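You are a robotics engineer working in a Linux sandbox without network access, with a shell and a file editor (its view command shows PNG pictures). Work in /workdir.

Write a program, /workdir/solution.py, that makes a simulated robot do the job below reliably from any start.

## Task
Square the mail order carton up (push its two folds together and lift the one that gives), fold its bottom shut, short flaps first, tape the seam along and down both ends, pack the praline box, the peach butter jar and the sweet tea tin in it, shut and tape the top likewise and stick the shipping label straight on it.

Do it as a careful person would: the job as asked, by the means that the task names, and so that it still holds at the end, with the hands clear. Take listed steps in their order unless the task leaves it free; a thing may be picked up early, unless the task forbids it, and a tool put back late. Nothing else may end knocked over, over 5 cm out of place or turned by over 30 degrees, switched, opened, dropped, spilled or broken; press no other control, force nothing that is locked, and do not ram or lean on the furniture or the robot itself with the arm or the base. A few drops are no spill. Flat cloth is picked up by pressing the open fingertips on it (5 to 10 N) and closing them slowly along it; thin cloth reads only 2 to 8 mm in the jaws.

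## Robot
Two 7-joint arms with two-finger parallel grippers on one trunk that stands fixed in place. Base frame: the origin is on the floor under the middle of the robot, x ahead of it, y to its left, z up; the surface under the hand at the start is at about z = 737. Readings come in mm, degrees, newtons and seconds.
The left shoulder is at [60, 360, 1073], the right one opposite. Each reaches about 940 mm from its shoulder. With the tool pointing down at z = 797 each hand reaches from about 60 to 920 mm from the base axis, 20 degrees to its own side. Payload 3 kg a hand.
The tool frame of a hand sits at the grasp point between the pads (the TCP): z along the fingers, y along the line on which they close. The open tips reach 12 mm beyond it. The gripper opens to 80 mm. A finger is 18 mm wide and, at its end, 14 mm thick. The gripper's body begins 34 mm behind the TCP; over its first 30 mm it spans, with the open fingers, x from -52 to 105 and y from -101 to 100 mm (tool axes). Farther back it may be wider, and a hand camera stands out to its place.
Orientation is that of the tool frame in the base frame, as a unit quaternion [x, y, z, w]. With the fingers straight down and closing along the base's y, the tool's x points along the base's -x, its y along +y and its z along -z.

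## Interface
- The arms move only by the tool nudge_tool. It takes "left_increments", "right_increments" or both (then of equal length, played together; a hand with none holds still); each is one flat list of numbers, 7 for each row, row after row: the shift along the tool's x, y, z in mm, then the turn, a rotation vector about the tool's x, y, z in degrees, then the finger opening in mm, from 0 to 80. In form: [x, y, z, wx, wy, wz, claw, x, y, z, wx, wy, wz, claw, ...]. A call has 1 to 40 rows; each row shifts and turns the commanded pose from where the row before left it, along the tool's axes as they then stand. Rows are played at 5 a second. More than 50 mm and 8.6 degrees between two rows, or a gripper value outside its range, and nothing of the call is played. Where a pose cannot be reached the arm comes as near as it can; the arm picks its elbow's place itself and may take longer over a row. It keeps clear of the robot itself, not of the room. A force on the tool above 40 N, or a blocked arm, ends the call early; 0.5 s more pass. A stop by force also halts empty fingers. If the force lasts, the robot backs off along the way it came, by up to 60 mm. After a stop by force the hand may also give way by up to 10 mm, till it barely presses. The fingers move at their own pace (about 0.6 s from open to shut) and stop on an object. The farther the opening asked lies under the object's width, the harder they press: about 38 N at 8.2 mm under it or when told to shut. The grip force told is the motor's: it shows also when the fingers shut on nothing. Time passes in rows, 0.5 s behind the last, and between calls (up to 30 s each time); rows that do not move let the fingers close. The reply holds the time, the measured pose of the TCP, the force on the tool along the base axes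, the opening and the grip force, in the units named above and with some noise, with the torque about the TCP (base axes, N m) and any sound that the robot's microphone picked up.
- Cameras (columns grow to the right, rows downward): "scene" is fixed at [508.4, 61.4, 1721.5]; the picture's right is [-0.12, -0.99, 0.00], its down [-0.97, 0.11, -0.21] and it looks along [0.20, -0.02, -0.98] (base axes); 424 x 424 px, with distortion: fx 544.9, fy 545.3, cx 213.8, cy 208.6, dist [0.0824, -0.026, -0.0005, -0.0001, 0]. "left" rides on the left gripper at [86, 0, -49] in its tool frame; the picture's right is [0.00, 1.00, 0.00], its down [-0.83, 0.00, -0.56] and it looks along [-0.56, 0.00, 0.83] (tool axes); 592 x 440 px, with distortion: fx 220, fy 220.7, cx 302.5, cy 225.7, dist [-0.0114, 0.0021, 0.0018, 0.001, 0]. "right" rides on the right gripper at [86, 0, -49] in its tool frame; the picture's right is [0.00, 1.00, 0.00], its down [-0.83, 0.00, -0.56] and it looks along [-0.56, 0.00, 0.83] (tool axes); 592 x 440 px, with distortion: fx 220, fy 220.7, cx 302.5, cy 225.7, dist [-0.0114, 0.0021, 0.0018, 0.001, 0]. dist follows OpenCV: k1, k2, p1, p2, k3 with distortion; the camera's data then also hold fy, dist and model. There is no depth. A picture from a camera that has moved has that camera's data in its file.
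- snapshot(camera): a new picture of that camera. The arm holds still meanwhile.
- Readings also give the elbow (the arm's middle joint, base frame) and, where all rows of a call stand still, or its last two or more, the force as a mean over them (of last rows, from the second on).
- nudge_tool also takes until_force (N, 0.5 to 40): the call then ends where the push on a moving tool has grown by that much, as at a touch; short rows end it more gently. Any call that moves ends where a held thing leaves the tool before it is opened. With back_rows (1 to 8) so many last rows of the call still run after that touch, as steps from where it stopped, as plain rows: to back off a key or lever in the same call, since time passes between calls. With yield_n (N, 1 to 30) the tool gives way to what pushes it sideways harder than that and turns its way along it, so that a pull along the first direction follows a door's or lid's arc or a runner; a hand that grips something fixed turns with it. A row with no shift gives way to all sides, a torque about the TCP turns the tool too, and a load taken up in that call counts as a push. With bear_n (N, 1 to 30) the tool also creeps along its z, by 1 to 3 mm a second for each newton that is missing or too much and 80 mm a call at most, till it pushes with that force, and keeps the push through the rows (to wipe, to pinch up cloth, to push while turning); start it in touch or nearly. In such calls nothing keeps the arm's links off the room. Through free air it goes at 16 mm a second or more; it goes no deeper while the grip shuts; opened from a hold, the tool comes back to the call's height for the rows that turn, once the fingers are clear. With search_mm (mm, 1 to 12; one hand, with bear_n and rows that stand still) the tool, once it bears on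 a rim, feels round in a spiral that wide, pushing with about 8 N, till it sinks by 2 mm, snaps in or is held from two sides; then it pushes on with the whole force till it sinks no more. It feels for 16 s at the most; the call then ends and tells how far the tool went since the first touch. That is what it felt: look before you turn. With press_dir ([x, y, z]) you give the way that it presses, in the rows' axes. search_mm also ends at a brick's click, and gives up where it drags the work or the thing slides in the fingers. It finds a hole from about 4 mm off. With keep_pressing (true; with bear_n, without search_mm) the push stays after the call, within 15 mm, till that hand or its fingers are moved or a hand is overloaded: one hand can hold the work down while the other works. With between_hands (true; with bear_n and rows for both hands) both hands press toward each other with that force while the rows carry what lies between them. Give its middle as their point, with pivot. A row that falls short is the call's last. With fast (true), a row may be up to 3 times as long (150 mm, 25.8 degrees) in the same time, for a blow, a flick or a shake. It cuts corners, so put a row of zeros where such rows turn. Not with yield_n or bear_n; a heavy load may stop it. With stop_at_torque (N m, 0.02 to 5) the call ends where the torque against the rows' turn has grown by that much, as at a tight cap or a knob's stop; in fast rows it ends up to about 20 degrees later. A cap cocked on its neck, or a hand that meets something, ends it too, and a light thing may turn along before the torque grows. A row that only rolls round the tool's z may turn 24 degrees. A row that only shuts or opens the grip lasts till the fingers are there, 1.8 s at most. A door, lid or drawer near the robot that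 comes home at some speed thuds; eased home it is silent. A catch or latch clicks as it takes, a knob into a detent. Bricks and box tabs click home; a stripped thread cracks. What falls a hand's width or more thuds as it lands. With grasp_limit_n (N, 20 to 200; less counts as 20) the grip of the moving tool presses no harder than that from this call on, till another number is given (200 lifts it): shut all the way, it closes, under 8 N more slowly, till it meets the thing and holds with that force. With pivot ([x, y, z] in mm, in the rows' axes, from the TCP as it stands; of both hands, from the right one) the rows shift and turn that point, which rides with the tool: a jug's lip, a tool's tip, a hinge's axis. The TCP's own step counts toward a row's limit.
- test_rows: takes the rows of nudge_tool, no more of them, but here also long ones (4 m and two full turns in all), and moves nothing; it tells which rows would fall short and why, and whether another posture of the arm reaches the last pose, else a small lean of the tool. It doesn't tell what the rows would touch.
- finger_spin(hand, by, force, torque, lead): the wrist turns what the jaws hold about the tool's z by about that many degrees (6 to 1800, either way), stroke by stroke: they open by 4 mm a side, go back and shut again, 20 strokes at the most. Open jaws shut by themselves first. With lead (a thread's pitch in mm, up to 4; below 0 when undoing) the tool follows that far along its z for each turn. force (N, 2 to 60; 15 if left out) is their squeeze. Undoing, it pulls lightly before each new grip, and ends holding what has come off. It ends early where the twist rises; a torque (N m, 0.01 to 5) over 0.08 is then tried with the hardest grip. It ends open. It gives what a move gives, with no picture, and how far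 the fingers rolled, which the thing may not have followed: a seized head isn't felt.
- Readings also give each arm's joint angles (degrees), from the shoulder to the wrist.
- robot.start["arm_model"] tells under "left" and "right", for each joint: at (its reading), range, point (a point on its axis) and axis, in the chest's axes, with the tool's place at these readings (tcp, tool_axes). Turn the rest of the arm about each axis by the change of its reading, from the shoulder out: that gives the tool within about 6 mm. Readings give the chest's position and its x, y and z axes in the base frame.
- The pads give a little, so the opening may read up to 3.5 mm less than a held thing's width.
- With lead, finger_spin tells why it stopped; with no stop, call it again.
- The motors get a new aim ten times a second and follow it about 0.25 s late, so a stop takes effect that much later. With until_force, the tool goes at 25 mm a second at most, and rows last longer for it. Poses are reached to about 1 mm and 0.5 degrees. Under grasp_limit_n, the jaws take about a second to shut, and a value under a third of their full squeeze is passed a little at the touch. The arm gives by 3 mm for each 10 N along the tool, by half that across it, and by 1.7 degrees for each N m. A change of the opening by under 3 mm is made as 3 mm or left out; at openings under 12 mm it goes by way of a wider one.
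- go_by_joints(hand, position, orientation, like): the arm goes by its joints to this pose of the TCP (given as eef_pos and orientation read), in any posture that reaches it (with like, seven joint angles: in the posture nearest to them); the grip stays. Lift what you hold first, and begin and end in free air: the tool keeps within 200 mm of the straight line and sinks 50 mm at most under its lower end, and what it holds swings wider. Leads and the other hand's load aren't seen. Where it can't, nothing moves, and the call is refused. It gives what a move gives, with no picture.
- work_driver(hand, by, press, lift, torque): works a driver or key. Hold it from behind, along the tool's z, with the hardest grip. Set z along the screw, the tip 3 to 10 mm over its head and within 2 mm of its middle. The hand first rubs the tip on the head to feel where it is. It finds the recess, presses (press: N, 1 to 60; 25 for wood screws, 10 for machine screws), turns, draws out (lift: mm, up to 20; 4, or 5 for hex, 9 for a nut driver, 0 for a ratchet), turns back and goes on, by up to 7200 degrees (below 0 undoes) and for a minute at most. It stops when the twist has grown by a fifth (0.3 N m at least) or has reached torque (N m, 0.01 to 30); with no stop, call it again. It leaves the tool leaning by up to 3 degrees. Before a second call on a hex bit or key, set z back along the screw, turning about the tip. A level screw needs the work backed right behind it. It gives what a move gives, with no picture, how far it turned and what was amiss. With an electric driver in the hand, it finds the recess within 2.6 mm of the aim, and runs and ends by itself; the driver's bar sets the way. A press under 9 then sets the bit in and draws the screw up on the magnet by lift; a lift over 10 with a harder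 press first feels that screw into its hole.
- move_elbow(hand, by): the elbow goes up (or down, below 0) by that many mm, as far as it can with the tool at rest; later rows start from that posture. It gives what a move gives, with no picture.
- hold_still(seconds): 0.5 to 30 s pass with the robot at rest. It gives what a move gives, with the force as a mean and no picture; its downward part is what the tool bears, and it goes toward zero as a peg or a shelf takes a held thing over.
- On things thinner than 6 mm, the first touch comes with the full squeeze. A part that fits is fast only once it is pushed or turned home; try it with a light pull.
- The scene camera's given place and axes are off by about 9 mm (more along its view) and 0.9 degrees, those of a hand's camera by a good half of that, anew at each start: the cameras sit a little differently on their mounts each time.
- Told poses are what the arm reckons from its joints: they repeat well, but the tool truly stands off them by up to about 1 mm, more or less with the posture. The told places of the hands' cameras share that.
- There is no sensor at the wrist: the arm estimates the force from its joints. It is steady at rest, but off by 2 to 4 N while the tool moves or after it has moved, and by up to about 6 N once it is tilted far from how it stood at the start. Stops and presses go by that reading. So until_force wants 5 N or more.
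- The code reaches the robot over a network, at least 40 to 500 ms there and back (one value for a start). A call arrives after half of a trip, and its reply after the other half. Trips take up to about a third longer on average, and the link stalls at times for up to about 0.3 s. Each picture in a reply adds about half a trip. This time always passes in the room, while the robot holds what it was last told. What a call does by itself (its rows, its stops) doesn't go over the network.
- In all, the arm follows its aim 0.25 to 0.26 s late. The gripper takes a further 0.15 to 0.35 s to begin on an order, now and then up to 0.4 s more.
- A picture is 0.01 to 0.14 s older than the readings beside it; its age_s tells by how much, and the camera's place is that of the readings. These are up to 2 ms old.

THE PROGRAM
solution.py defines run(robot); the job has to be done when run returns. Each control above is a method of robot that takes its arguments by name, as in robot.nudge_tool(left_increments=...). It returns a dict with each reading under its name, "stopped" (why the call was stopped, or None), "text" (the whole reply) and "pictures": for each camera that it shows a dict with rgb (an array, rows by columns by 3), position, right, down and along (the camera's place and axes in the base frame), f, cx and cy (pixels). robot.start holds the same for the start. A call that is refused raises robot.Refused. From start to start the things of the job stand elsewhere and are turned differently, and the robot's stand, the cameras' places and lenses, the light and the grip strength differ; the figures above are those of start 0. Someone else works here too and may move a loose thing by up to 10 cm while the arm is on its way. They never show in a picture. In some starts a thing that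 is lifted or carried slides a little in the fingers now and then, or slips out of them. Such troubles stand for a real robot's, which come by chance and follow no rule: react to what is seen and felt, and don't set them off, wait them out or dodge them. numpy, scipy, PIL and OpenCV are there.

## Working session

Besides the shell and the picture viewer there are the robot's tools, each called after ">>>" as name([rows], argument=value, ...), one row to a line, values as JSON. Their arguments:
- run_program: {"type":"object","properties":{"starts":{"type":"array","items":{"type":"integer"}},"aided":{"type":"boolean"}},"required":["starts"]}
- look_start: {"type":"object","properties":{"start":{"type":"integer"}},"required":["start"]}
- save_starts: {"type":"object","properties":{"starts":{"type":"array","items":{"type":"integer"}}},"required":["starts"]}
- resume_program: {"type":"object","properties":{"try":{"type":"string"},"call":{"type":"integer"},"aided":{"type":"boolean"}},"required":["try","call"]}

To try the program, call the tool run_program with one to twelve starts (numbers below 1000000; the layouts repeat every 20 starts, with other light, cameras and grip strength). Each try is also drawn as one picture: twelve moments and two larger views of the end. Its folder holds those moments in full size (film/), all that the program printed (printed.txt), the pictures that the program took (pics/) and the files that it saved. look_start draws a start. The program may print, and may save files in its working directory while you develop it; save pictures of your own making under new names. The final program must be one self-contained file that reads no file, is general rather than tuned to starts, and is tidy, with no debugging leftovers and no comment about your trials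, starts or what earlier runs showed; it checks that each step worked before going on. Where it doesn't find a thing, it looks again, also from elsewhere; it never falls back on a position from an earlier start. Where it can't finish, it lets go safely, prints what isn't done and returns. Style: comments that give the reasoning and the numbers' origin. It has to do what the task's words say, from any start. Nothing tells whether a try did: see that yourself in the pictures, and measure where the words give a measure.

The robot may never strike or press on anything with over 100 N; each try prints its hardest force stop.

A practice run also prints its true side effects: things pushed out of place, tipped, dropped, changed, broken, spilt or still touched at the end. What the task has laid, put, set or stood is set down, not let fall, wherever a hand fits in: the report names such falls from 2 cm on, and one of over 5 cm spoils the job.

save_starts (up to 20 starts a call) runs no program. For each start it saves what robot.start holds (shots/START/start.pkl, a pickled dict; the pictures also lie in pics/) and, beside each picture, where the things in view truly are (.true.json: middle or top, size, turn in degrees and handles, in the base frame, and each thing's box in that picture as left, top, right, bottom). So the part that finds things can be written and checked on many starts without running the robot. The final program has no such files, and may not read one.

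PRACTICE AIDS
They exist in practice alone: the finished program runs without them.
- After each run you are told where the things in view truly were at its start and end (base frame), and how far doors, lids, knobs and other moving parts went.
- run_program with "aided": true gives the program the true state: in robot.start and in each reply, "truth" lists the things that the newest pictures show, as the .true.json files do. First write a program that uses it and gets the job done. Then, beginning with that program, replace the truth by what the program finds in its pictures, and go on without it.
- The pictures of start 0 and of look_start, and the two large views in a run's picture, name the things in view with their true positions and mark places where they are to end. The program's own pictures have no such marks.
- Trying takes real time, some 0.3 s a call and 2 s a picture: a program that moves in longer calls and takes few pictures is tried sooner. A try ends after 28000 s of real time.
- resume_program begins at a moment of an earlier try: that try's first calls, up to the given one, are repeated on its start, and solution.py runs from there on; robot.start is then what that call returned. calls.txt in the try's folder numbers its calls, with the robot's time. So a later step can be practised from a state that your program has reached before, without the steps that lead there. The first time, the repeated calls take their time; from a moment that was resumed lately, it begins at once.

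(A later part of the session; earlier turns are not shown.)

```bash
cd /workdir; for i in 29 32 33 36 37 38 39; do echo "### e$i"; cat exp/e$i.py; done
```

```text
### e29
def run(robot):
    b=Bot(robot); brief(b); B=Box(b,743.); ex,ey=B.ex,B.ey
    def FL(s,x,y,z,t):
        R=rot(ex,s*13*abs(cos(t)))@rot(ey,t)@frame(-s*ey,x=-UP)
        return (B(x,s*(74.4+y),z)-12*R[:,2],R,50)
    b.move(**both(lambda s:(B(-55,s*130,240),frame(-s*ey-UP,x=-UP),50),()))
    b.move(**both(FL,(-55,25,190,0),(-55,12,152,0)))
    b.move(**both(FL,(-55,-5,152,0)),step=3)
    b.move(**both(FL,(-55,-5,190,0),*[(-55+t,-5,190+min(t,45),t) for t in range(15,91,15)],(35,-5,170,90)),step=20)
    b.move(**both(FL,(35,-5,159,90)),step=3)
    b.move(**both(FL,(35,6,159,90),(-33,6,159,90)),step=10)
    b.move(**both(FL,(-33,-5,159,90)),step=3)
    b.move(**both(FL,(-33,-5,190,90),*[(-33+(t-90)*.95,-5,200,t) for t in range(105,181,15)],(54,-5,102,180)),step=20)
    b.move(**both(FL,(54,-5,90,180)),step=3)
    b.move(**both(FL,(54,10,90,180)),step=5,tag='let')
    b.move(**both(lambda s,y,z,l,x:(B(0,s*y,z),frame(-UP-l*s*ey,x=x*[1,s,1]),30),(130,150,3,UP),(150,260,.7,-ex),(110,260,.27,ey)))
    b.snap('scene'); B=Box(b,743.); ex,ey=B.ex,B.ey; H=103
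    SP=lambda s,a,dz=0:up(on_flap(B(0,s*71.7,H),s*ey,a,frame(-UP*cos(15)-s*ey*sin(15),x=s*ey),-1,30),dz)
    b.move(**both(SP,(10,40),(10,)),step=20)
    b.move(**both(SP,*[(a,) for a in np.linspace(10,-120,20)]),tag='spread')
    b.wait(3); b.move(**both(SP,(-90,),(-70,),(-50,)),step=10,tag='off')
    RS=frame(-UP*cos(13)-ey*sin(13),x=ey); S=lambda dz:(B(25,73,H+2+dz)-RS@[8.7,0,12],RS,80)
    RW=frame(-UP*cos(15)+ey*sin(15),x=-ey)
    def SS(a,dz=0):
        d=UP*cos(a)+ex*sin(a); n=ex*cos(a)-UP*sin(a); edge=B(-102,-30,H-3.5)+70*d+1.75*n
        q=edge-14*d if a<0 else edge-14*UP
        q=q+n*max(0,-n@(q+28*ex-edge))
        return (q+14*ex-RW@[8.75,0,12]+dz*UP,RW,0)
    b.move(left=[S(40),S(30),S(5)],right=[(B(0,-130,H+110),None,0),SS(12,40),SS(12)],step=25); b.move(left=S(-11),step=3,tag='hold')
    for a,e in((12,-40),(-40,-80),(-80,-105)): b.move(right=[SS(a) for a in np.linspace(a,e,7)],tag=f's{e}')
    b.wait(3); b.move(right=[SS(a) for a in np.linspace(e,.4*e,4)]+[SS(.4*e,70)],tag='off')
    b.move(left=[S(130),(B(-50,200,300),None)],right=[(B(-80,-80,300),None),(B(-50,-200,300),frame(-UP,x=-ey),70)]); b.snap('right','scene')
    for name,h in(('praline box','left'),('peach butter jar','right'),('sweet tea tin','left')):
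        b.watch=(name,); t=b.T()[name]; B=Box(b,743.); ex,ey=B.ex,B.ey; s=1 if h=='left' else -1
        p=np.array([*t['centre'][:2],t['foot_top_z'][1]]); hh=t['size'][2]
        X=max([np.array([cos(t['yaw']+k),sin(t['yaw']+k),0]) for k in range(0,360,180 if 'pral' in name else 90)],key=lambda X:s*X[1])
        if 'pral' in name:
            X=-X; R=frame(-UP*cos(25)+X*sin(25),x=X); g=p-25*X; RP=frame(-UP,x=-ex); q=B(36,0,72)
        else:
            R=frame(-UP,x=X); g=p-4*UP; RP=frame(-UP*cos(13)-ex*sin(13),x=s*ey); q=B(-43,s*33,7+(hh-4)*cos(13)+26*sin(13))
        b.move(**{h:[(g+130*UP,R,70),(g+60*UP,R,70)]}); b.snap(h); b.move(**{h:(g,R,70)},step=12)
        b.grip(h,0,grasp_limit_n=20)
        b.move(**{h:[(g+40*UP,R),(g+200*UP,R),(g+200*UP,frame(-UP,x=s*ey)),(q+170*UP,RP)]},step=25,tag='over'); b.snap(h)
        b.move(**{h:(q+30*UP,RP)},step=15,tag='in')
        b.move(**{h:(q+1*UP,RP)},step=4,tag='down'); b.snap(h)
        b.grip(h,62); b.move(**{h:(q+40*UP,RP)},step=8,tag='left'); b.move(**{h:(q+150*UP,RP)}); b.snap(h)
        b.move(**{h:(B(-50,s*200,300),frame(-UP,x=s*ey))})
    b.snap('scene','left','right')
### e32
def run(robot):
    b=Bot(robot); brief(b); b.snap('scene'); B=Box(b,743.); ex,ey=B.ex,B.ey; H=103
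    lean=lambda s,l,p=0:rot(ey,-p)@frame(-UP*cos(l)-s*ey*sin(l),x=s*ey)
    RS=lean(1,13); S=lambda dz:(B(42,77,H+2+dz)-RS@[8.7,0,12],RS,80)
    SS=lambda a,dz=0,dx=0:up(against(B(-102,-25,H-3.5),-ex,a,lean(-1,15,np.interp(a,[0,90],[20,0]))),dz,-dx*ex)
    b.move(left=[S(80),S(30),S(10)],right=[(B(-100,-130,H+130),None,0),SS(-66,70,35),SS(-66,0,35)],step=25); b.move(left=S(-10),step=3,tag='hold')
    for a,e in((-66,10),(10,50)): b.move(right=[SS(a) for a in np.linspace(a,e,9)],tag=f's{e}')
    b.move(right=[SS(a) for a in (57,65,70)],tag='s70')
    b.move(left=[S(60),up(S(90),0,80*ey)])
    b.move(right=[SS(a) for a in (80,90,100,108)],tag='s108')
    b.wait(3); b.move(right=[SS(a) for a in (90,70,50,35)]+[SS(35,35)],tag='off')
    RF=lambda a:lean(-1,12,np.interp(a,[0,50],[8,0]))
    def F(a,dz=0):
        d=UP*cos(a)-ex*sin(a); n=ex*cos(a)+UP*sin(a)
        return (B(100,-15,H-3.5+dz)+(70-np.interp(a,[0,20,60],[5,5,0]))*d+3.5*n-RF(a)@[8.7,0,12],RF(a),0)
    b.move(right=[F(0,30),F(0,10)],step=25); b.move(right=F(0),step=3,tag='on')
    for a,e in((0,40),(40,100)): b.move(right=[F(a) for a in np.linspace(a,e,12)],tag=f'f{e}')
    b.wait(2); b.move(right=[F(a) for a in (80,65,50)]+[F(50,25)],step=10,tag='off')
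    RM=lean(-1,25); M=lambda dz:(B(-5,-25,H+dz)-RM@[8.7,0,12],RM,80)
    b.move(right=[M(75)]*4); b.snap('right'); b.move(right=M(-6),step=8,tag='both')
    LS=lambda s,a,dz=0,dy=0:up(against(B(-s*55,s*71.7,H),s*ey,a,lean(s,35)),dz,s*dy*ey)
    b.move(left=[LS(1,-85,70,35),LS(1,-85,0,35),LS(1,-85)],step=25,tag='under')
    for a,e in((-85,0),(0,50),(50,92)): b.move(left=[LS(1,a) for a in np.linspace(a,e,10)],tag=f'l{e}')
    b.move(right=[M(70),LS(-1,-85,80,35),LS(-1,-85,0,35),LS(-1,-85)],left=LS(1,90,-6),step=20,tag='under')
    for a,e in((-85,0),(0,50),(50,92)): b.move(right=[LS(-1,a) for a in np.linspace(a,e,10)],tag=f'r{e}')
    b.move(right=LS(-1,90,-6)); b.snap('left')
    RH=frame(-UP*cos(50)+ex*sin(50),x=UP); Hd=lambda y,dz:(B(-72,y,H+1.75+dz)-RH@[-8.7,0,12],RH,52)
    b.move(left=[LS(1,a) for a in(75,60,45,30)]+[LS(1,30,40),(B(-120,90,H+110),frame(-UP+.5*ex,x=ey),52),Hd(14,90)],tag='over'); b.snap('left')
    b.move(left=[Hd(14,50),Hd(12,25),Hd(0,5)],step=6,tag='down'); b.move(left=Hd(0,-8),step=3,tag='hold')
    b.move(right=[LS(-1,90,60),(B(0,-250,300),frame(-UP,x=-ey),60)],tag='away'); b.snap('left','scene')
### e33
def run(robot):
    b=Bot(robot); b.snap('scene'); B=Box(b,743.); ex,ey=B.ex,B.ey; H=103; b.g['left']=52
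    T=H+1.75; W=103.75
    def note(tag):
        b.hist.append((tag,{k:v for k,v in b.last.items() if k!='pictures'})); pickle.dump(b.hist,open('hist.pkl','wb'))
        if tag: log(f"{b.n} {tag} {np.round(b.F('right'),1)[[0,2]].tolist()} {b.last['right_ft_torque'][1]} w{b.last['right_grip_width']} L{b.F('left')[2]:.0f} {np.int_(b.T().get('carton',dict(centre=[0]))['centre'][:2]).tolist()}".replace(', ',','),b.last.get('heard') or '')
    if 'MOCK' not in globals(): b.note=note
    lean=lambda s,l,p=0:rot(ey,-p)@frame(-UP*cos(l)-s*ey*sin(l),x=s*ey)
    be=15; LH=(b.cmd['left'][0]-7*UP,b.cmd['left'][1]); b.cmd['left']=LH
    for k in range(3):
        t=b.T().get('red tape gun') or dict(centre=[741,-444,772.],yaw=6); g=np.array(t['centre']); X=np.array([cos(t['yaw']),sin(t['yaw']),0]); Y=np.cross(UP,X)
        gp=g-30*X-17*Y-6*UP; RG=frame(-UP*cos(be)+X*sin(be),x=-X)
        b.move(right=[(gp+150*UP,RG,44),(gp+15*UP,RG,44)],left=LH,step=30)
        b.move(right=(gp,RG,44),step=3,tag='down')
        roller=RG.T@(g+141.5*X-50.5*Y-gp)
        b.grip('right',0); b.snap('right')
        try:
            b.move(right=(gp+30*UP,RG),step=5,tag='lift'); b.snap('right')
            b.move(right=(gp+250*UP-30*X,RG),step=20); b.snap('right'); break
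        except RuntimeError: log('slipped'); b.sync(); b.move(right=(gp+250*UP-30*X,RG,44)); b.snap('right'); b.wait(.5)
    def G(x,z,a,y=0):
        Xg=ex*cos(a)-UP*sin(a); R=frame(ey*cos(be)+Xg*sin(be),x=-Xg); return (B(x,y,T+z)-R@roller,R)
    b.move(right=[G(W+50,60,60,-150),G(W-10,22,75)],turn=6); log(b.last['right_joint angles']); b.snap('left')
    b.move(right=[G(W+30,22,75),G(W+28,-50,75)],step=10)
    for d in(20,16,13,10,8,6): b.move(right=G(W+d,-50,75),step=3,tag=f'd{d}')
    for z in(-30,-2): b.move(right=G(W+6,z,75),step=4,tag=f'z{z}')
    b.move(right=[G(W+12,6,75),G(W+8,14,75),G(W-6,14,75),G(W-6,9,75)],step=3,tag='corner'); b.snap('left')
    for x in(60,17): b.move(right=G(x,8,75),step=5,tag=f'x{x}')
    RS=lean(1,35); S=lambda dz:(B(-20,58,T+dz)-RS@[8.7,0,12],RS,80)
    p,R=b.cmd['left']; b.move(left=[(p+40*UP,R),(B(-80,90,T+70),frame(-UP+.4*ex-.5*ey,x=ey),80),S(40),S(8)],step=25)
    b.move(left=S(-9),step=3,tag='hold')
    b.move(right=G(-20,7,60),step=5,turn=2,tag='x'); b.snap('left')
    b.move(right=G(-95,6,50),step=5,turn=2,tag='x')
    b.move(right=[G(-W-15*sin(t),15*cos(t),50-t/3) for t in(0,30,60,90)]+[G(-W-18,-15,15)],step=3,turn=3,tag='corner'); b.snap('left')
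    for d in(15,12,10,8): b.move(right=G(-W-d,-15,15),step=3,tag=f'd{d}')
    for z in(-32,-50): b.move(right=G(-W-8,z,15),step=4,tag=f'z{z}')
    for a in(30,38,45,50,55,60,65):
        b.move(right=G(-W-9-max(0,26*cos(116-a)-12),-50,a),turn=2,tag=f'a{a}')
        if 'snap' in str(b.last.get('heard')): break
    b.move(right=G(-W-50,-50,a),step=4,tag='away')
    b.move(right=[G(-W-50,60,a),G(-W,80,a,-250)],left=S(100),tag='away')
    b.move(right=[(gp+200*UP,RG),(gp+20*UP,RG)],turn=6)
    b.move(right=(gp,RG),step=3,tag='back'); b.grip('right',70)
    b.move(right=[(gp+150*UP,RG),(B(-80,-250,280),frame(-UP,x=-ey))])
    b.look('left',B(-260,60,T+90),B(-80,0,T-40)); b.move(left=(B(-50,250,280),frame(-UP,x=ey))); b.snap('scene')
### e36
def run(robot):
    b=Bot(robot); B=Box(b,743.); B.c[:2]=676,-70; B.ex=ex=np.array([cos(-3),sin(-3),0]); B.ey=ey=np.cross(UP,ex); H=103; b.g['left']=52
    T=H+1.75; W=103.75
    def note(tag):
        b.hist.append((tag,{k:v for k,v in b.last.items() if k!='pictures'})); pickle.dump(b.hist,open('hist.pkl','wb'))
        if tag: log(f"{b.n} {tag} {np.round(b.F('right'),1)[[0,2]].tolist()} {b.last['right_ft_torque'][1]} r{np.degrees(Rot.from_matrix(b.pose('right')[1]@b.cmd['right'][1].T).as_rotvec())[1]:.1f} w{b.last['right_grip_width']} L{b.F('left')[2]:.0f}".replace(', ',','),b.last.get('heard') or '')
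    if 'MOCK' not in globals(): b.note=note
    lean=lambda s,l,p=0:rot(ey,-p)@frame(-UP*cos(l)-s*ey*sin(l),x=s*ey)
    be=15; b.cmd['left']=(b.cmd['left'][0]-7*UP,b.cmd['left'][1])
    g=np.array([741,-444,772.]); X=np.array([cos(6),sin(6),0]); Y=np.cross(UP,X)
    gp=g-30*X-17*Y-6*UP; RG=frame(-UP*cos(be)+X*sin(be),x=-X); roller=RG.T@(g+141.5*X-50.5*Y-gp)
    def G(x,z,a,y=0):
        Xg=ex*cos(a)-UP*sin(a); R=frame(ey*cos(be)+Xg*sin(be),x=-Xg); return (B(x,y,T+z)-R@roller,R)
    b.cmd['right']=G(W+6,-50,75)
    heard=lambda w:w in str(b.last.get('heard'))
    b.move(right=[G(W+20,-50,75),G(W+16,-50,86)],step=4,turn=3,tag='free')
    for d in(10,8,6,4):
        b.move(right=G(W+d,-50,86),step=3,tag=f'd{d}')
        if heard('rip'): break
    for z in(-42,-34,-22,-5): b.move(right=G(W+d,z,86),step=3,tag=f'z{z}')
    b.move(right=[G(W+10,-2,86),G(W+12,6,88),G(W+8,14,90),G(W-6,14,94),G(W-6,9,94)],step=3,tag='corner'); b.snap('left')
    for x in(60,17): b.move(right=G(x,8,94),step=5,tag=f'x{x}')
    RS=lean(1,35); S=lambda dz:(B(-20,58,T+dz)-RS@[8.7,0,12],RS,80)
    p,R=b.cmd['left']; b.move(left=[(p+40*UP,R),(p+70*UP+120*ey,R),(B(-70,130,T+70),frame(-UP+.4*ex-.5*ey,x=ey),80),S(40),S(8)],step=25)
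    b.move(left=S(-9),step=3,tag='hold')
    b.move(right=G(-40,8,94),step=5,turn=2,tag='x')
    b.move(right=G(-98,8,94),step=5,turn=2,tag='x')
    b.move(right=[G(-W-16*sin(t),16*cos(t),94-t*.95) for t in(0,15,30,45,60,75,90)]+[G(-W-18,-15,6)],step=10,turn=4,tag='corner'); log(b.last['right_joint angles'])
    for d in(12,10,8): b.move(right=G(-W-d,-15,6),step=3,tag=f'd{d}')
    for z in(-32,-42,-52): b.move(right=G(-W-8,z,6),step=4,tag=f'z{z}')
    for a in(30,38,45,50,55,60,65):
        b.move(right=G(-W-9-max(0,26*cos(116-a)-12),-52,a),turn=2,tag=f'a{a}')
        if heard('snap'): break
    b.move(right=G(-W-50,-50,a),step=4,tag='away')
    b.move(right=[G(-W-50,60,a),G(-W,80,a,-250)],left=S(100),tag='away')
    b.move(right=[(gp+200*UP,RG),(gp+20*UP,RG)],turn=6)
    b.move(right=(gp,RG),step=3,tag='back'); b.grip('right',44)
    b.move(right=[(gp+150*UP,RG),(B(-80,-250,280),frame(-UP,x=-ey))])
    b.look('left',B(-260,60,T+90),B(-80,0,T-40)); b.move(left=(B(-50,250,280),frame(-UP,x=ey))); b.snap('scene')
    b.move(left=(B(110,150,260),frame(-UP+.1*ex,x=ex+.6*ey))); b.snap('left'); b.move(left=(B(-50,250,280),frame(-UP,x=ey))); b.snap('scene')
### e37
def run(robot):
    b=Bot(robot); B=Box(b,743.); B.c[:2]=676,-70; B.ex=ex=np.array([cos(-3),sin(-3),0]); B.ey=ey=np.cross(UP,ex); H=103; b.g['left']=52
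    T=H+1.75; W=103.75
    def note(tag):
        b.hist.append((tag,{k:v for k,v in b.last.items() if k!='pictures'})); pickle.dump(b.hist,open('hist.pkl','wb'))
        if tag: log(f"{b.n} {tag} {np.round(b.F('right'),1)[[0,2]].tolist()} {b.last['right_ft_torque'][1]} r{np.degrees(Rot.from_matrix(b.pose('right')[1]@b.cmd['right'][1].T).as_rotvec())[1]:.1f} w{b.last['right_grip_width']} L{b.F('left')[2]:.0f}".replace(', ',','),b.last.get('heard') or '')
    if 'MOCK' not in globals(): b.note=note
    lean=lambda s,l,p=0:rot(ey,-p)@frame(-UP*cos(l)-s*ey*sin(l),x=s*ey)
    be=15; b.cmd['left']=(b.cmd['left'][0]-7*UP,b.cmd['left'][1])
    g=np.array([741,-444,772.]); X=np.array([cos(6),sin(6),0]); Y=np.cross(UP,X)
    gp=g-30*X-17*Y-6*UP; RG=frame(-UP*cos(be)+X*sin(be),x=-X); roller=RG.T@(g+141.5*X-50.5*Y-gp)
    def G(x,z,a,y=0):
        Xg=ex*cos(a)-UP*sin(a); R=frame(ey*cos(be)+Xg*sin(be),x=-Xg); return (B(x,y,T+z)-R@roller,R)
    b.cmd['right']=G(W+4,-50,86)
    for z,d,a in((-48,1.5,86),(-40,0,85),(-30,-1,84),(-20,-2,83),(-12,-3,82),(-5,-4,81)): b.move(right=G(W+d,z,a),step=3,tag=f'z{z}')
    b.move(right=[G(W+10,-2,86),G(W+12,6,88),G(W+8,14,90),G(W-6,14,94),G(W-6,9,94)],step=3,tag='corner'); b.snap('left')
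    for x in(60,17): b.move(right=G(x,8,94),step=5,tag=f'x{x}')
    RS=lean(1,35); S=lambda dz:(B(-20,58,T+dz)-RS@[8.7,0,12],RS,80)
    p,R=b.cmd['left']; b.move(left=[(p+40*UP,R),(p+70*UP+120*ey,R),(B(-70,130,T+70),frame(-UP+.4*ex-.5*ey,x=ey),80),S(40),S(8)],step=25)
    b.move(left=S(-9),step=3,tag='hold')
    b.move(right=G(-40,8,94),step=5,turn=2,tag='x')
    b.move(right=G(-98,8,94),step=5,turn=2,tag='x')
    b.move(right=[G(-W-16*sin(t),16*cos(t),94-t*.95) for t in(0,15,30,45,60,75,90)]+[G(-W-18,-15,6)],step=10,turn=4,tag='corner'); log(b.last['right_joint angles'])
    for d in(14,12): b.move(right=G(-W-d,-15,6),step=3,tag=f'd{d}')
    for z in(-25,-35,-45): b.move(right=G(-W-11,z,6),step=4,tag=f'z{z}')
    for a in(30,38,45,50,55,60,65):
        b.move(right=G(-W-9-max(0,26*cos(116-a)-12),-45,a),turn=2,tag=f'a{a}')
        if heard('snap'): break
    b.move(right=G(-W-50,-50,a),step=4,tag='away')
    b.move(right=[G(-W-50,60,a),G(-W,80,a,-250)],left=S(100),tag='away')
    b.move(right=[(gp+200*UP,RG),(gp+20*UP,RG)],turn=6)
    b.move(right=(gp,RG),step=3,tag='back'); b.grip('right',44)
    b.move(right=[(gp+150*UP,RG),(B(-80,-250,280),frame(-UP,x=-ey))])
    b.move(left=(B(-50,250,280),frame(-UP,x=ey))); b.snap('scene')
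    b.move(left=(B(110,150,260),frame(-UP+.1*ex,x=ex+.6*ey))); b.snap('left'); b.move(left=(B(-50,250,280),frame(-UP,x=ey))); b.snap('scene')
    brief(b); b.watch=('shipping label',)
    L=np.array([832,143,818.]); u=np.array([cos(-4),sin(-4),0]); v=np.cross(UP,u)
    RL=lambda p:frame(u*cos(p)-UP*sin(p),x=v)
    g=L-46*u+3*UP
    b.move(left=[(g-40*u+80*UP,RL(35),30),(g-40*u,RL(35),30)],tag='pre'); b.snap('left')
    b.look('right',L-50*u-200*v+120*UP,L-30*u)
    b.move(left=(g,RL(35),30),step=5); b.snap('left'); b.grip('left',0); b.snap('left','right')
    for d in(10,30,60,110): b.move(left=(g+d*(.6*UP-.8*u),RL(35)),step=4,tag=f'peel{d}'); b.snap('right')
    b.snap('left','scene')
### e38
def run(robot):
    b=Bot(robot); B=Box(b,743.); B.c[:2]=676,-70; B.ex=ex=np.array([cos(-3),sin(-3),0]); B.ey=ey=np.cross(UP,ex); H=103; b.g['left']=52
    T=H+1.75; W=103.75
    def note(tag):
        b.hist.append((tag,{k:v for k,v in b.last.items() if k!='pictures'})); pickle.dump(b.hist,open('hist.pkl','wb'))
        if tag: log(f"{b.n} {tag} {np.round(b.F('right'),1)[[0,2]].tolist()} {b.last['right_ft_torque'][1]} r{np.degrees(Rot.from_matrix(b.pose('right')[1]@b.cmd['right'][1].T).as_rotvec())[1]:.1f} w{b.last['right_grip_width']} L{b.F('left')[2]:.0f}".replace(', ',','),b.last.get('heard') or '')
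    if 'MOCK' not in globals(): b.note=note
    lean=lambda s,l,p=0:rot(ey,-p)@frame(-UP*cos(l)-s*ey*sin(l),x=s*ey)
    be=15; b.cmd['left']=(b.cmd['left'][0]-7*UP,b.cmd['left'][1])
    g=np.array([741,-444,772.]); X=np.array([cos(6),sin(6),0]); Y=np.cross(UP,X)
    gp=g-30*X-17*Y-6*UP; RG=frame(-UP*cos(be)+X*sin(be),x=-X); roller=RG.T@(g+141.5*X-50.5*Y-gp)
    def G(x,z,a,y=0):
        Xg=ex*cos(a)-UP*sin(a); R=frame(ey*cos(be)+Xg*sin(be),x=-Xg); return (B(x,y,T+z)-R@roller,R)
    heard=lambda w:w in str(b.last.get('heard'))
    RS=lean(1,35); S=lambda dz:(B(-20,58,T+dz)-RS@[8.7,0,12],RS,80)
    b.cmd['right']=G(-W-11,-45,6); b.cmd['left']=S(-9)[:2]; b.g['left']=80
    b.move(right=G(-W-17,-45,6),step=3,tag='off')
    for a in(30,38,45,50,55,60,65):
        b.move(right=G(-W-15-max(0,26*cos(116-a)-12),-45,a),turn=2,tag=f'a{a}')
        if heard('snap'): break
    b.move(right=G(-W-50,-50,a),step=4,tag='away')
    b.move(right=[G(-W-50,60,a),G(-W,80,a,-250)],left=S(100),tag='away')
    b.move(right=[(gp+200*UP,RG),(gp+20*UP,RG)],turn=6)
    b.move(right=(gp,RG),step=3,tag='back'); b.grip('right',44)
    b.move(right=[(gp+150*UP,RG),(B(-80,-250,280),frame(-UP,x=-ey))])
    b.move(left=(B(-50,250,280),frame(-UP,x=ey))); b.snap('scene')
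    b.move(left=(B(110,150,260),frame(-UP+.1*ex,x=ex+.6*ey))); b.snap('left'); b.move(left=(B(-50,250,280),frame(-UP,x=ey))); b.snap('scene')
    brief(b); b.watch=('shipping label',)
    L=np.array([832,143,818.]); u=np.array([cos(-4),sin(-4),0]); v=np.cross(UP,u)
    RL=lambda p:frame(u*cos(p)-UP*sin(p),x=v)
    g=L-46*u+3*UP
    b.move(left=[(g-40*u+80*UP,RL(35),30),(g-40*u,RL(35),30)],tag='pre'); b.snap('left')
    b.look('right',L-50*u-200*v+120*UP,L-30*u)
    b.move(left=(g,RL(35),30),step=5); b.snap('left'); b.grip('left',0); b.snap('left','right')
    for d in(10,30,60,110): b.move(left=(g+d*(.6*UP-.8*u),RL(35)),step=4,tag=f'peel{d}'); b.snap('right')
    b.snap('left','scene')
### e39
def run(robot):
    b=Bot(robot); brief(b); B=Box(b,743.); B.c[:2]=677,-70; B.ex=ex=np.array([cos(-3),sin(-3),0]); B.ey=ey=np.cross(UP,ex); H=103; b.g['left']=0
    T=H+1.75; b.watch=('shipping label',)
    RL=lambda p:frame(ex*cos(p)-UP*sin(p),x=ey); R=RL(50)
    b.move(left=[(b.cmd['left'][0]+90*UP,None),(B(-6,-33,T+115),R)],right=(b.cmd['right'][0]-200*ey-90*ex,None),step=20,tag='over')
    b.look('right',B(10,-230,T+90),B(0,-30,T+20)); b.snap('left')
    A=lambda a:(B(52-78*cos(a)-28*cos(50),-33,T+78*sin(a)+28*sin(50)),R)
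    b.move(left=A(59),step=5,tag='touch'); b.snap('right')
    b.move(left=[A(a) for a in np.linspace(59,25,7)],tag='half'); b.snap('right')
    b.move(left=[A(a) for a in np.linspace(25,-2,7)],tag='flat'); b.snap('right')
    b.grip('left',14); b.snap('right')
    b.move(left=(A(-2)[0]-25*R[:,2],R),step=3,tag='back'); b.snap('right')
    RV=frame(-UP,x=ey)
    b.move(left=(B(0,-33,T+70),RV,0),tag='up'); b.snap('right','left')
    P=lambda x,y,d:(B(x,-33+y,T+12-d),RV)
    for x in(39,13,-13,-39):
        b.move(left=[P(x,0,-15),P(x,0,0),P(x,0,4),P(x,0,4),P(x,0,4)],step=8,tag=f'p{x}'); b.move(left=P(x,0,-15),step=8,tag='off')
    b.move(left=(B(0,-33,T+70),RV,0),tag='up'); b.snap('right','left')
```

```bash
cd /workdir; cat tools/mock.py tools/vis.py tools/sheet.py tools/tab.py tools/last.sh; python tools/tab.py
```

```text
"""kinematic stand-in: checks reach only"""
import sys,pickle,json,os,numpy as np
from scipy.spatial.transform import Rotation as Rot
sys.path.insert(0,'/workdir/tools')
def rodr(a,t):
    K=np.array([[0,-a[2],a[1]],[a[2],0,-a[0]],[-a[1],a[0],0]]); return np.eye(3)+np.sin(t)*K+(1-np.cos(t))*K@K
class Arm:
    def __init__(s,m):
        s.at=np.radians(m['at']); s.ax=np.array(m['axis']); s.ax/=np.linalg.norm(s.ax,axis=1)[:,None]; s.pt=np.array(m['point'])+[0,0,1073.]
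        s.lo,s.hi=np.radians(m['range']).T; s.tcp=np.array(m['tcp'])+[0,0,1073.]; s.R=Rot.from_matrix(np.array(m['tool_axes']).T).as_matrix()
    def fk(s,q):
        R=np.eye(3); t=np.zeros(3); A=[];P=[]
        for i in range(7):
            A.append(R@s.ax[i]); P.append(R@s.pt[i]+t); Q=rodr(s.ax[i],q[i]-s.at[i]); t=t+R@(s.pt[i]-Q@s.pt[i]); R=R@Q
        return R@s.tcp+t,R@s.R,np.array(A),np.array(P)
    def ik(s,q,p,R,it=25,null=.04):
        q=q.copy()
        for k in range(it):
            x,Q,A,P=s.fk(q); e=np.r_[(p-x)/300,Rot.from_matrix(R@Q.T).as_rotvec()]
            if k>2 and np.linalg.norm(e)<1e-4: break
            J=np.vstack([np.cross(A,x-P).T/300,A.T])
            m=np.minimum(q-s.lo,s.hi-q); w=np.clip(m/.25,.01,1); Jp=(w[:,None]*J.T)@np.linalg.inv((J*w)@J.T+1e-4*np.eye(6))
            dq=Jp@e
            if k<2:
                g=np.exp(-(q-s.lo)/.3)-np.exp(-(s.hi-q)/.3); g[2]-=.15*q[2]; dq+=null*(np.eye(7)-np.linalg.pinv(J)@J)@g*4
            dq*=min(1,.3/abs(dq).max()) if abs(dq).max()>0 else 1
            q=np.clip(q+dq,s.lo,s.hi); q[3]=max(q[3],np.radians(27))
        x,Q,A,P=s.fk(q); return q,np.linalg.norm(p-x),np.degrees(Rot.from_matrix(R@Q.T).magnitude())
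ST=pickle.load(open('/workdir/shots/0/start.pkl','rb')); ARM={h:Arm(ST['arm_model'][h]) for h in('left','right')}
class Mock:
    class Refused(Exception): pass
    def __init__(s,start):
        s.start=start; s.q={h:np.radians(start[h+'_joint angles']) for h in ARM}; s.w={h:start[h+'_grip_width'] for h in ARM}; s.t=0
        s.cmd={h:(np.array(start[h+'_eef_pos']),Rot.from_quat(start[h+'_orientation']).as_matrix()) for h in ARM}
    def reply(s,**k):
        r=dict(stopped=None,time_s=round(s.t,1),text='',truth=s.start.get('truth',[]),pictures=s.start.get('pictures',{}),**k)
        for h in ARM:
            p,R=s.cmd[h]
            r.update({h+'_eef_pos':p.tolist(),h+'_orientation':Rot.from_matrix(R).as_quat().tolist(),h+'_contact_force':[0,0,0],h+'_ft_torque':[0,0,0],h+'_grip_width':s.w[h],h+'_grip_force':0,h+'_joint angles':np.round(np.degrees(s.q[h])).tolist(),h+'_elbow':ARM[h].fk(s.q[h])[3][3].tolist()})
        return r
    def nudge_tool(s,**k):
        ex={}
        for h in ARM:
            rows=np.reshape(k.get(h+'_increments',[]),(-1,7))
            for i,r in enumerate(rows):
                assert np.linalg.norm(r[:3])<=50 and np.linalg.norm(r[3:6])<=8.6
                p,R=s.cmd[h]; p=p+R@r[:3]; R=R@Rot.from_rotvec(np.radians(r[3:6])).as_matrix(); s.cmd[h]=(p,R); s.w[h]=r[6]
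                s.q[h],e,a=ARM[h].ik(s.q[h],p,R)
                if e>2 or a>1: ex[h+' MOCK short']=f'row {i} {e:.0f}mm {a:.0f}deg'
            if len(rows): n=len(rows)
        s.t+=n*.2+.7
        return s.reply(**ex)
    def go_by_joints(s,hand,position,orientation,like=None):
        p=np.array(position); R=Rot.from_quat(orientation).as_matrix()
        s.q[hand],e,a=ARM[hand].ik(np.radians(like) if like else s.q[hand],p,R,200); s.cmd[hand]=(p,R)
        return s.reply(**({'MOCK short':e} if e>2 or a>1 else {}))
    def snapshot(s,camera): return s.reply()
    def hold_still(s,seconds): return s.reply()
    def move_elbow(s,hand,by):
        A=ARM[hand]; q=s.q[hand]; p,R=s.cmd[hand]; z0=A.fk(q)[3][3][2]
        for i in range(200):
            x,Q,Ax,P=A.fk(q); J=np.vstack([np.cross(Ax,x-P).T/300,Ax.T]); n=np.linalg.svd(J)[2][-1]*.03
            if (A.fk(q+n)[3][3][2]-P[3][2])*by<0: n=-n
            q2=A.ik(q+n,p,R,null=0)[0]; z=A.fk(q2)[3][3][2]
            if (z-P[3][2])*np.sign(by)<.05 or abs(z-z0)>abs(by): break
            q=q2
        s.q[hand]=q; return s.reply()
if __name__=='__main__':
    os.chdir('/workdir')
    if len(sys.argv)>2:
        H=pickle.load(open(f'runs/{sys.argv[1]}/hist.pkl','rb')); calls={int(l.split()[0]):float(l.split()[1]) for l in open(f'runs/{sys.argv[1]}/calls.txt')}
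        t=calls[int(sys.argv[2])]; st=[r for g,r in H if r['time_s']<=t+.06][-1]
    else:
        from tab import truth
        n=int(sys.argv[1])%20; st=pickle.load(open(f'shots/{n}/start.pkl','rb')); st['truth']=list(truth(n).values())
    src=open('solution.py').read(); os.chdir('tmp'); G={'MOCK':True}; exec(compile(src,'/workdir/solution.py','exec'),G)
    def note(s,tag,hs=None):
        ex={k:v for k,v in s.last.items() if 'MOCK' in k}
        m=min(np.degrees(np.minimum(s.r.q[h]-ARM[h].lo,ARM[h].hi-s.r.q[h])).min() for h in ARM)
        if ex or m<8 or os.environ.get('V'): print(s.n,tag,*[np.int_(s.last[h+'_joint angles']).tolist() for h in ARM],ex or '')
    G['Bot'].note=note
    m=Mock(st); G['run'](m); print('mock done',round(m.t))
import numpy as np, json, cv2
from PIL import Image
def load(png):
    d=json.load(open(png[:-4]+'.json')); d={k:(np.array(v,float) if isinstance(v,list) else v) for k,v in d.items()}
    d['rgb']=np.array(Image.open(png).convert('RGB')); return d
def project(c,P):
    d=np.asarray(P,float)-c['position']; z=d@c['along']; z=np.where(z>1,z,np.nan); x=d@c['right']/z; y=d@c['down']/z
    k1,k2,p1,p2,k3=c['dist']; r=x*x+y*y; k=1+r*(k1+r*(k2+r*k3))
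    return np.stack([c['f']*(x*k+2*p1*x*y+p2*(r+2*x*x))+c['cx'],c['fy']*(y*k+p1*(r+2*y*y)+2*p2*x*y)+c['cy']],-1)
def ray(c,uv):
    K=np.array([[c['f'],0,c['cx']],[0,c['fy'],c['cy']],[0,0,1]])
    n=cv2.undistortPoints(np.array(uv,float).reshape(-1,1,2),K,np.array(c['dist'],float)).reshape(-1,2)
    d=n[:,:1]*c['right']+n[:,1:]*c['down']+c['along']; return d/np.linalg.norm(d,axis=1)[:,None]
def plane(c,o,ex,ey,xr,yr,s=2):
    X,Y=np.meshgrid(np.arange(xr[0],xr[1],1/s),np.arange(yr[1],yr[0],-1/s))
    uv=np.nan_to_num(project(c,o+X[...,None]*ex+Y[...,None]*ey),nan=-9).astype(np.float32)
    return cv2.remap(c['rgb'],uv[...,0],uv[...,1],cv2.INTER_CUBIC)
def grid(im,xr,yr,s,g=20):
    im=im.copy()
    for x in range(int(np.ceil(xr[0]/g))*g,xr[1],g):
        i=int((x-xr[0])*s); im[::4,i]=(0,0,255); cv2.putText(im,str(x),(i,10),0,.33,(0,0,0))
    for y in range(int(np.floor(yr[0]/g))*g+g,yr[1],g):
        j=int((yr[1]-y)*s); im[j,::4]=(0,0,255); cv2.putText(im,str(y),(0,j),0,.33,(0,0,0))
    return im
import sys,glob
from PIL import Image,ImageDraw
def sheet(files,out,cols=3,scale=1.0,rot=True,crop=None):
    ims=[]
    for f in files:
        im=Image.open(f).convert('RGB')
        if rot and ('left' in f or 'right' in f): im=im.rotate(180)
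        if crop: im=im.crop(crop)
        im=im.resize((int(im.width*scale),int(im.height*scale)),Image.LANCZOS)
        ImageDraw.Draw(im).text((3,3),f.split('/')[-1],fill=(0,255,255)); ims.append(im)
    w=max(i.width for i in ims);h=max(i.height for i in ims)
    W=Image.new('RGB',(w*min(cols,len(ims)),h*((len(ims)+cols-1)//cols)))
    for i,im in enumerate(ims): W.paste(im,(w*(i%cols),h*(i//cols)))
    W.save(out)
if __name__=='__main__':
    sheet(sys.argv[3:],'tmp/a.png',int(sys.argv[1]),float(sys.argv[2]))
import json,pickle,numpy as np
def truth(s):
    T={}
    for c in ('scene','left','right'):
        for t in json.load(open(f'shots/{s}/pics/000_{c}.true.json'))['things']: T[t['name'].replace('mail order carton ','')]=t
    return T
if __name__=='__main__':
  for s in range(0,20):
    T=truth(s); st=pickle.load(open(f'shots/{s}/start.pkl','rb'))
    print('==',s,np.int_(st['left_eef_pos']),np.int_(st['right_eef_pos']),np.int_(st['pictures']['scene']['position']),st['pictures']['left']['f'],T['praline box']['foot_top_z'][0])
    o=''
    for n,t in T.items():
        if 'size' in t and n!='inside': o+=f"{n.split()[-1]}{[int(x) for x in t.get('centre',t.get('top'))][:2]}y{t['yaw']:.0f} "
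    print(o.replace(', ',','))
  for k,v in truth(1).items(): 
    v.pop('box',0);v.pop('name'); print(k,v)
#!/bin/bash
# usage: last.sh cols scale [pattern]
d=$(ls -d runs/*/ | tail -1); echo $d; date +%T; cat $d/log.txt | cut -c1-330
python3 tools/sheet.py ${1:-3} ${2:-0.8} $(ls $d/pics/*.png | grep -v 000_ | grep -E "${3:-.}" | tail -${4:-12})
== 0 [ 522  242 1023] [ 630 -199 1040] [ 508   61 1721] 220.0 737.0
box[664,274]y-36 jar[596,-358]y-73 tin[669,162]y84 label[783,249]y-105 gun[757,-391]y30 feeder[813,241]y-105 
== 1 [ 615  207 1072] [ 477 -192 1073] [ 590  -97 1716] 220.0 743.0
carton[709,-55]y-94 box[729,164]y-61 jar[605,-369]y-84 tin[617,191]y-99 label[832,143]y-94 feeder[863,141]y-94 
== 2 [ 565  311 1059] [ 540 -168 1079] [ 549  166 1807] 220.0 740.0
carton[701,49]y-100 box[691,300]y-85 jar[626,-241]y-58 tin[908,158]y-66 label[835,303]y-77 feeder[865,310]y-77 
== 3 [ 519  261 1035] [ 658 -227 1032] [ 592  204 1694] 220.0 730.0
carton[730,55]y-87 box[730,305]y59 jar[663,-269]y-77 tin[623,329]y-46 label[829,266]y-87 gun[805,-328]y13 feeder[860,267]y-87 
== 4 [571 358 983] [ 508 -191 1091] [ 384   61 1709] 220.0 737.0
carton[676,11]y-72 box[616,284]y143 jar[633,-285]y-60 tin[613,180]y-162 label[749,266]y-74 feeder[779,274]y-74 
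== 5 [ 584  322 1031] [ 539 -146  990] [ 494  159 1696] 220.0 735.0
carton[658,35]y-88 box[711,241]y-26 jar[675,-259]y-88 tin[605,257]y162 label[815,241]y-84 gun[730,-347]y14 feeder[846,245]y-84 
== 6 [ 485  218 1017] [ 454 -243  983] [ 459   61 1706] 220.0 733.0
carton[690,-88]y-108 box[727,209]y-144 jar[555,-423]y-94 tin[622,118]y-64 label[834,131]y-92 
== 7 [ 464  430 1029] [ 548  -98 1014] [ 489  263 1705] 220.0 735.0
carton[677,137]y-83 box[666,416]y90 jar[632,-191]y-73 tin[574,354]y162 label[762,354]y-83 gun[777,-240]y17 feeder[793,358]y-83 
== 8 [ 533  247 1007] [ 617 -179 1093] [ 529  118 1701] 220.0 743.0
carton[706,-15]y-92 box[689,283]y-7 jar[621,-304]y-63 tin[682,153]y124 label[830,188]y-88 feeder[861,189]y-88 gun[714,-440]y-1 
== 9 [568 243 988] [ 513 -293  990] [ 537 -344 1678] 220.0 731.0
carton[658,-44]y-80 box[661,230]y129 jar[564,-373]y-75 tin[656,125]y102 label[800,130]y-52 feeder[825,149]y-52 gun[775,-469]y-8 
== 10 [674 176 993] [ 595 -248 1065] [ 460  -42 1744] 220.0 739.0
carton[674,-92]y-72 box[744,168]y96 jar[615,-374]y-83 tin[658,138]y-104 label[845,151]y-103 feeder[875,144]y-103 gun[699,-491]y6 
== 11 [ 465  265 1030] [ 506 -210 1053] [ 450  294 2050] 220.0 739.0
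carton[681,27]y-93 box[756,266]y66 jar[665,-250]y-52 tin[643,231]y11 label[870,201]y-121 gun[760,-376]y7 
== 12 [ 522  255 1079] [ 576 -236 1084] [ 472  192 1674] 220.0 739.0
carton[716,-35]y-86 box[690,268]y178 jar[651,-360]y-76 tin[652,171]y-172 label[812,176]y-86 gun[794,-417]y14 
== 13 [ 532  291 1056] [ 665 -136 1056] [ 536  193 1699] 220.0 741.0
carton[726,58]y-94 box[707,234]y137 jar[619,-255]y-84 tin[666,349]y-101 label[849,255]y-94 gun[753,-331]y6 
== 14 [621 294 983] [ 579 -216 1039] [ 608   25 1715] 220.0 732.0
carton[703,-62]y-75 box[714,126]y-33 jar[614,-316]y-82 tin[607,182]y131 label[858,198]y-122 feeder[884,181]y-122 gun[703,-464]y0 
== 15 [522 356 992] [ 530 -112 1029] [ 642 -232 1704] 220.0 745.0
carton[741,34]y-94 box[756,223]y118 jar[736,-243]y-81 tin[747,339]y-155 label[847,235]y-89 feeder[878,235]y-89 
== 16 [ 587  137 1052] [ 624 -315 1062] [ 583   28 1714] 220.0 739.0
carton[703,-126]y-77 box[720,155]y-20 jar[678,-417]y-68 tin[720,43]y-114 label[912,72]y-64 gun[734,-556]y-5 
== 17 [ 488  179 1016] [ 589 -335 1089] [ 304 -658 1373] 220.0 736.0
carton[698,-83]y-91 box[693,197]y-124 jar[627,-370]y-78 tin[593,98]y-79 label[837,99]y-94 gun[718,-502]y-5 
== 18 [ 510  170 1019] [ 479 -286 1031] [ 424 -112 1689] 220.0 733.0
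carton[724,-71]y-82 box[696,199]y112 jar[605,-316]y-113 tin[866,63]y40 label[833,190]y-104 gun[710,-413]y-6 feeder[863,183]y-104 
== 19 [ 631  244 1056] [ 604 -246 1020] [ 578 -205 1691] 220.0 734.0
carton[694,-4]y-70 box[634,291]y-114 jar[717,-314]y-81 tin[651,165]y82 label[827,168]y-93 feeder[858,166]y-93 gun[801,-440]y-1 
mail order carton {'centre': [709.0, -55.0, 744.0], 'size': [200.0, 101.0, 4.0], 'yaw': -94.0, 'tilt': 0, 'foot_top_z': [743.0, 746.0]}
praline box {'centre': [729.0, 164.0, 763.0], 'size': [95.0, 50.0, 40.0], 'yaw': -61.0, 'tilt': 0, 'foot_top_z': [743.0, 783.0]}
inside {'top': [665.0, -52.0, 816.0], 'size': [188.0, 128.0], 'yaw': -94.0}
peach butter jar {'centre': [605.0, -369.0, 776.0], 'size': [52.0, 52.0, 66.0], 'yaw': -84.0, 'tilt': 0, 'foot_top_z': [743.0, 809.0]}
sweet tea tin {'centre': [617.0, 191.0, 776.0], 'size': [51.0, 51.0, 67.0], 'yaw': -99.0, 'tilt': 0, 'foot_top_z': [743.0, 810.0]}
shipping label {'centre': [832.0, 143.0, 818.0], 'size': [68.0, 104.0, 0.0], 'yaw': -94.0, 'tilt': 0, 'foot_top_z': [817.0, 818.0]}
back bottom flap {'centre': [615.0, -189.0, 753.0], 'handles': [[585.0, -220.0, 753.0]], 'moves': 'turns', 'axis': [-0.06, -1.0, 0.0], 'pivot': [650.0, -192.0, 753.0], 'now': 0.0, 'shut_open': [90.0, 0.0]}
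front bottom flap {'centre': [623.0, -50.0, 744.0], 'handles': [[598.0, -16.0, 744.0]], 'moves': 'turns', 'axis': [0.06, 1.0, 0.0], 'pivot': [659.0, -52.0, 744.0], 'now': 0.0, 'shut_open': [90.0, 0.0]}
back wall {'centre': [701.0, -195.0, 753.0], 'moves': 'turns', 'axis': [-1.0, 0.06, 0.0], 'pivot': [694.0, -295.0, 751.0], 'now': 178.0, 'shut_open': [90.0, 0.0]}
label feeder {'centre': [863.0, 141.0, 780.0], 'size': [120.0, 118.0, 75.0], 'yaw': -94.0, 'tilt': 0, 'foot_top_z': [743.0, 818.0]}
left bottom flap {'centre': [629.0, -20.0, 751.0], 'handles': [[600.0, -41.0, 751.0]], 'moves': 'turns', 'axis': [-0.06, -1.0, 0.03], 'pivot': [665.0, -22.0, 751.0], 'now': 0.0, 'shut_open': [90.0, 0.0]}
left wall {'centre': [711.0, -25.0, 751.0], 'moves': 'turns', 'axis': [-1.0, 0.06, 0.0], 'pivot': [707.0, -95.0, 751.0], 'now': 2.0, 'shut_open': [90.0, 0.0]}
left top flap {'centre': [794.0, -30.0, 751.0], 'handles': [[821.0, -32.0, 751.0]], 'moves': 'turns', 'axis': [0.06, 1.0, -0.03], 'pivot': [758.0, -28.0, 751.0], 'now': 0.0, 'shut_open': [90.0, 0.0]}
back top flap {'centre': [787.0, -200.0, 753.0], 'handles': [[814.0, -202.0, 753.0]], 'moves': 'turns', 'axis': [0.06, 1.0, 0.0], 'pivot': [751.0, -198.0, 753.0], 'now': 0.0, 'shut_open': [90.0, 0.0]}
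```

```bash
cd /workdir; python tools/sheet.py 3 0.85 shots/1/pics/000_*.png shots/17/pics/000_*.png shots/9/pics/000_*.png; ls shots/1 shots/1/pics; cat shots/1/pics/000_left.json; ls runs; ls runs/048 runs/048/pics
```

```text
shots/1:
pics
start.pkl

shots/1/pics:
000_left.json
000_left.png
000_left.true.json
000_right.json
000_right.png
000_right.true.json
000_scene.json
000_scene.png
000_scene.true.json
{"position": [529.7, 207.6, 1121.7], "right": [0.0008, 1.0, 0.0018], "down": [0.828, -0.0017, 0.5607], "along": [0.5607, 0.0011, -0.828], "f": 220.0, "cx": 302.5, "cy": 225.7, "fy": 220.7, "dist": [-0.0114, 0.0021, 0.0018, 0.001, 0], "model": "radial", "age_s": 0.091}002_start0
003_start1
004_start1
005_start1
006_start1
007_start1
008_start1
009_start1
010_start1
011_start3
012_start1
013_start1
014_start1
015_start1
016_start1
017_start1
018_start1
019_start1
020_start1
021_start1
022_start1
023_start1
024_start1
025_start1
026_start1
027_start1
028_start1
029_start1
030_start1
031_start1
032_start1
033_start1
034_start1
035_start1
036_start1
037_start1
038_start1
039_start1
040_start1
041_start1
042_start1
043_start1
044_start1
045_start1
046_start1
047_start1
048_start1ls: cannot access 'runs/048': No such file or directory
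ls: cannot access 'runs/048/pics': No such file or directory
```

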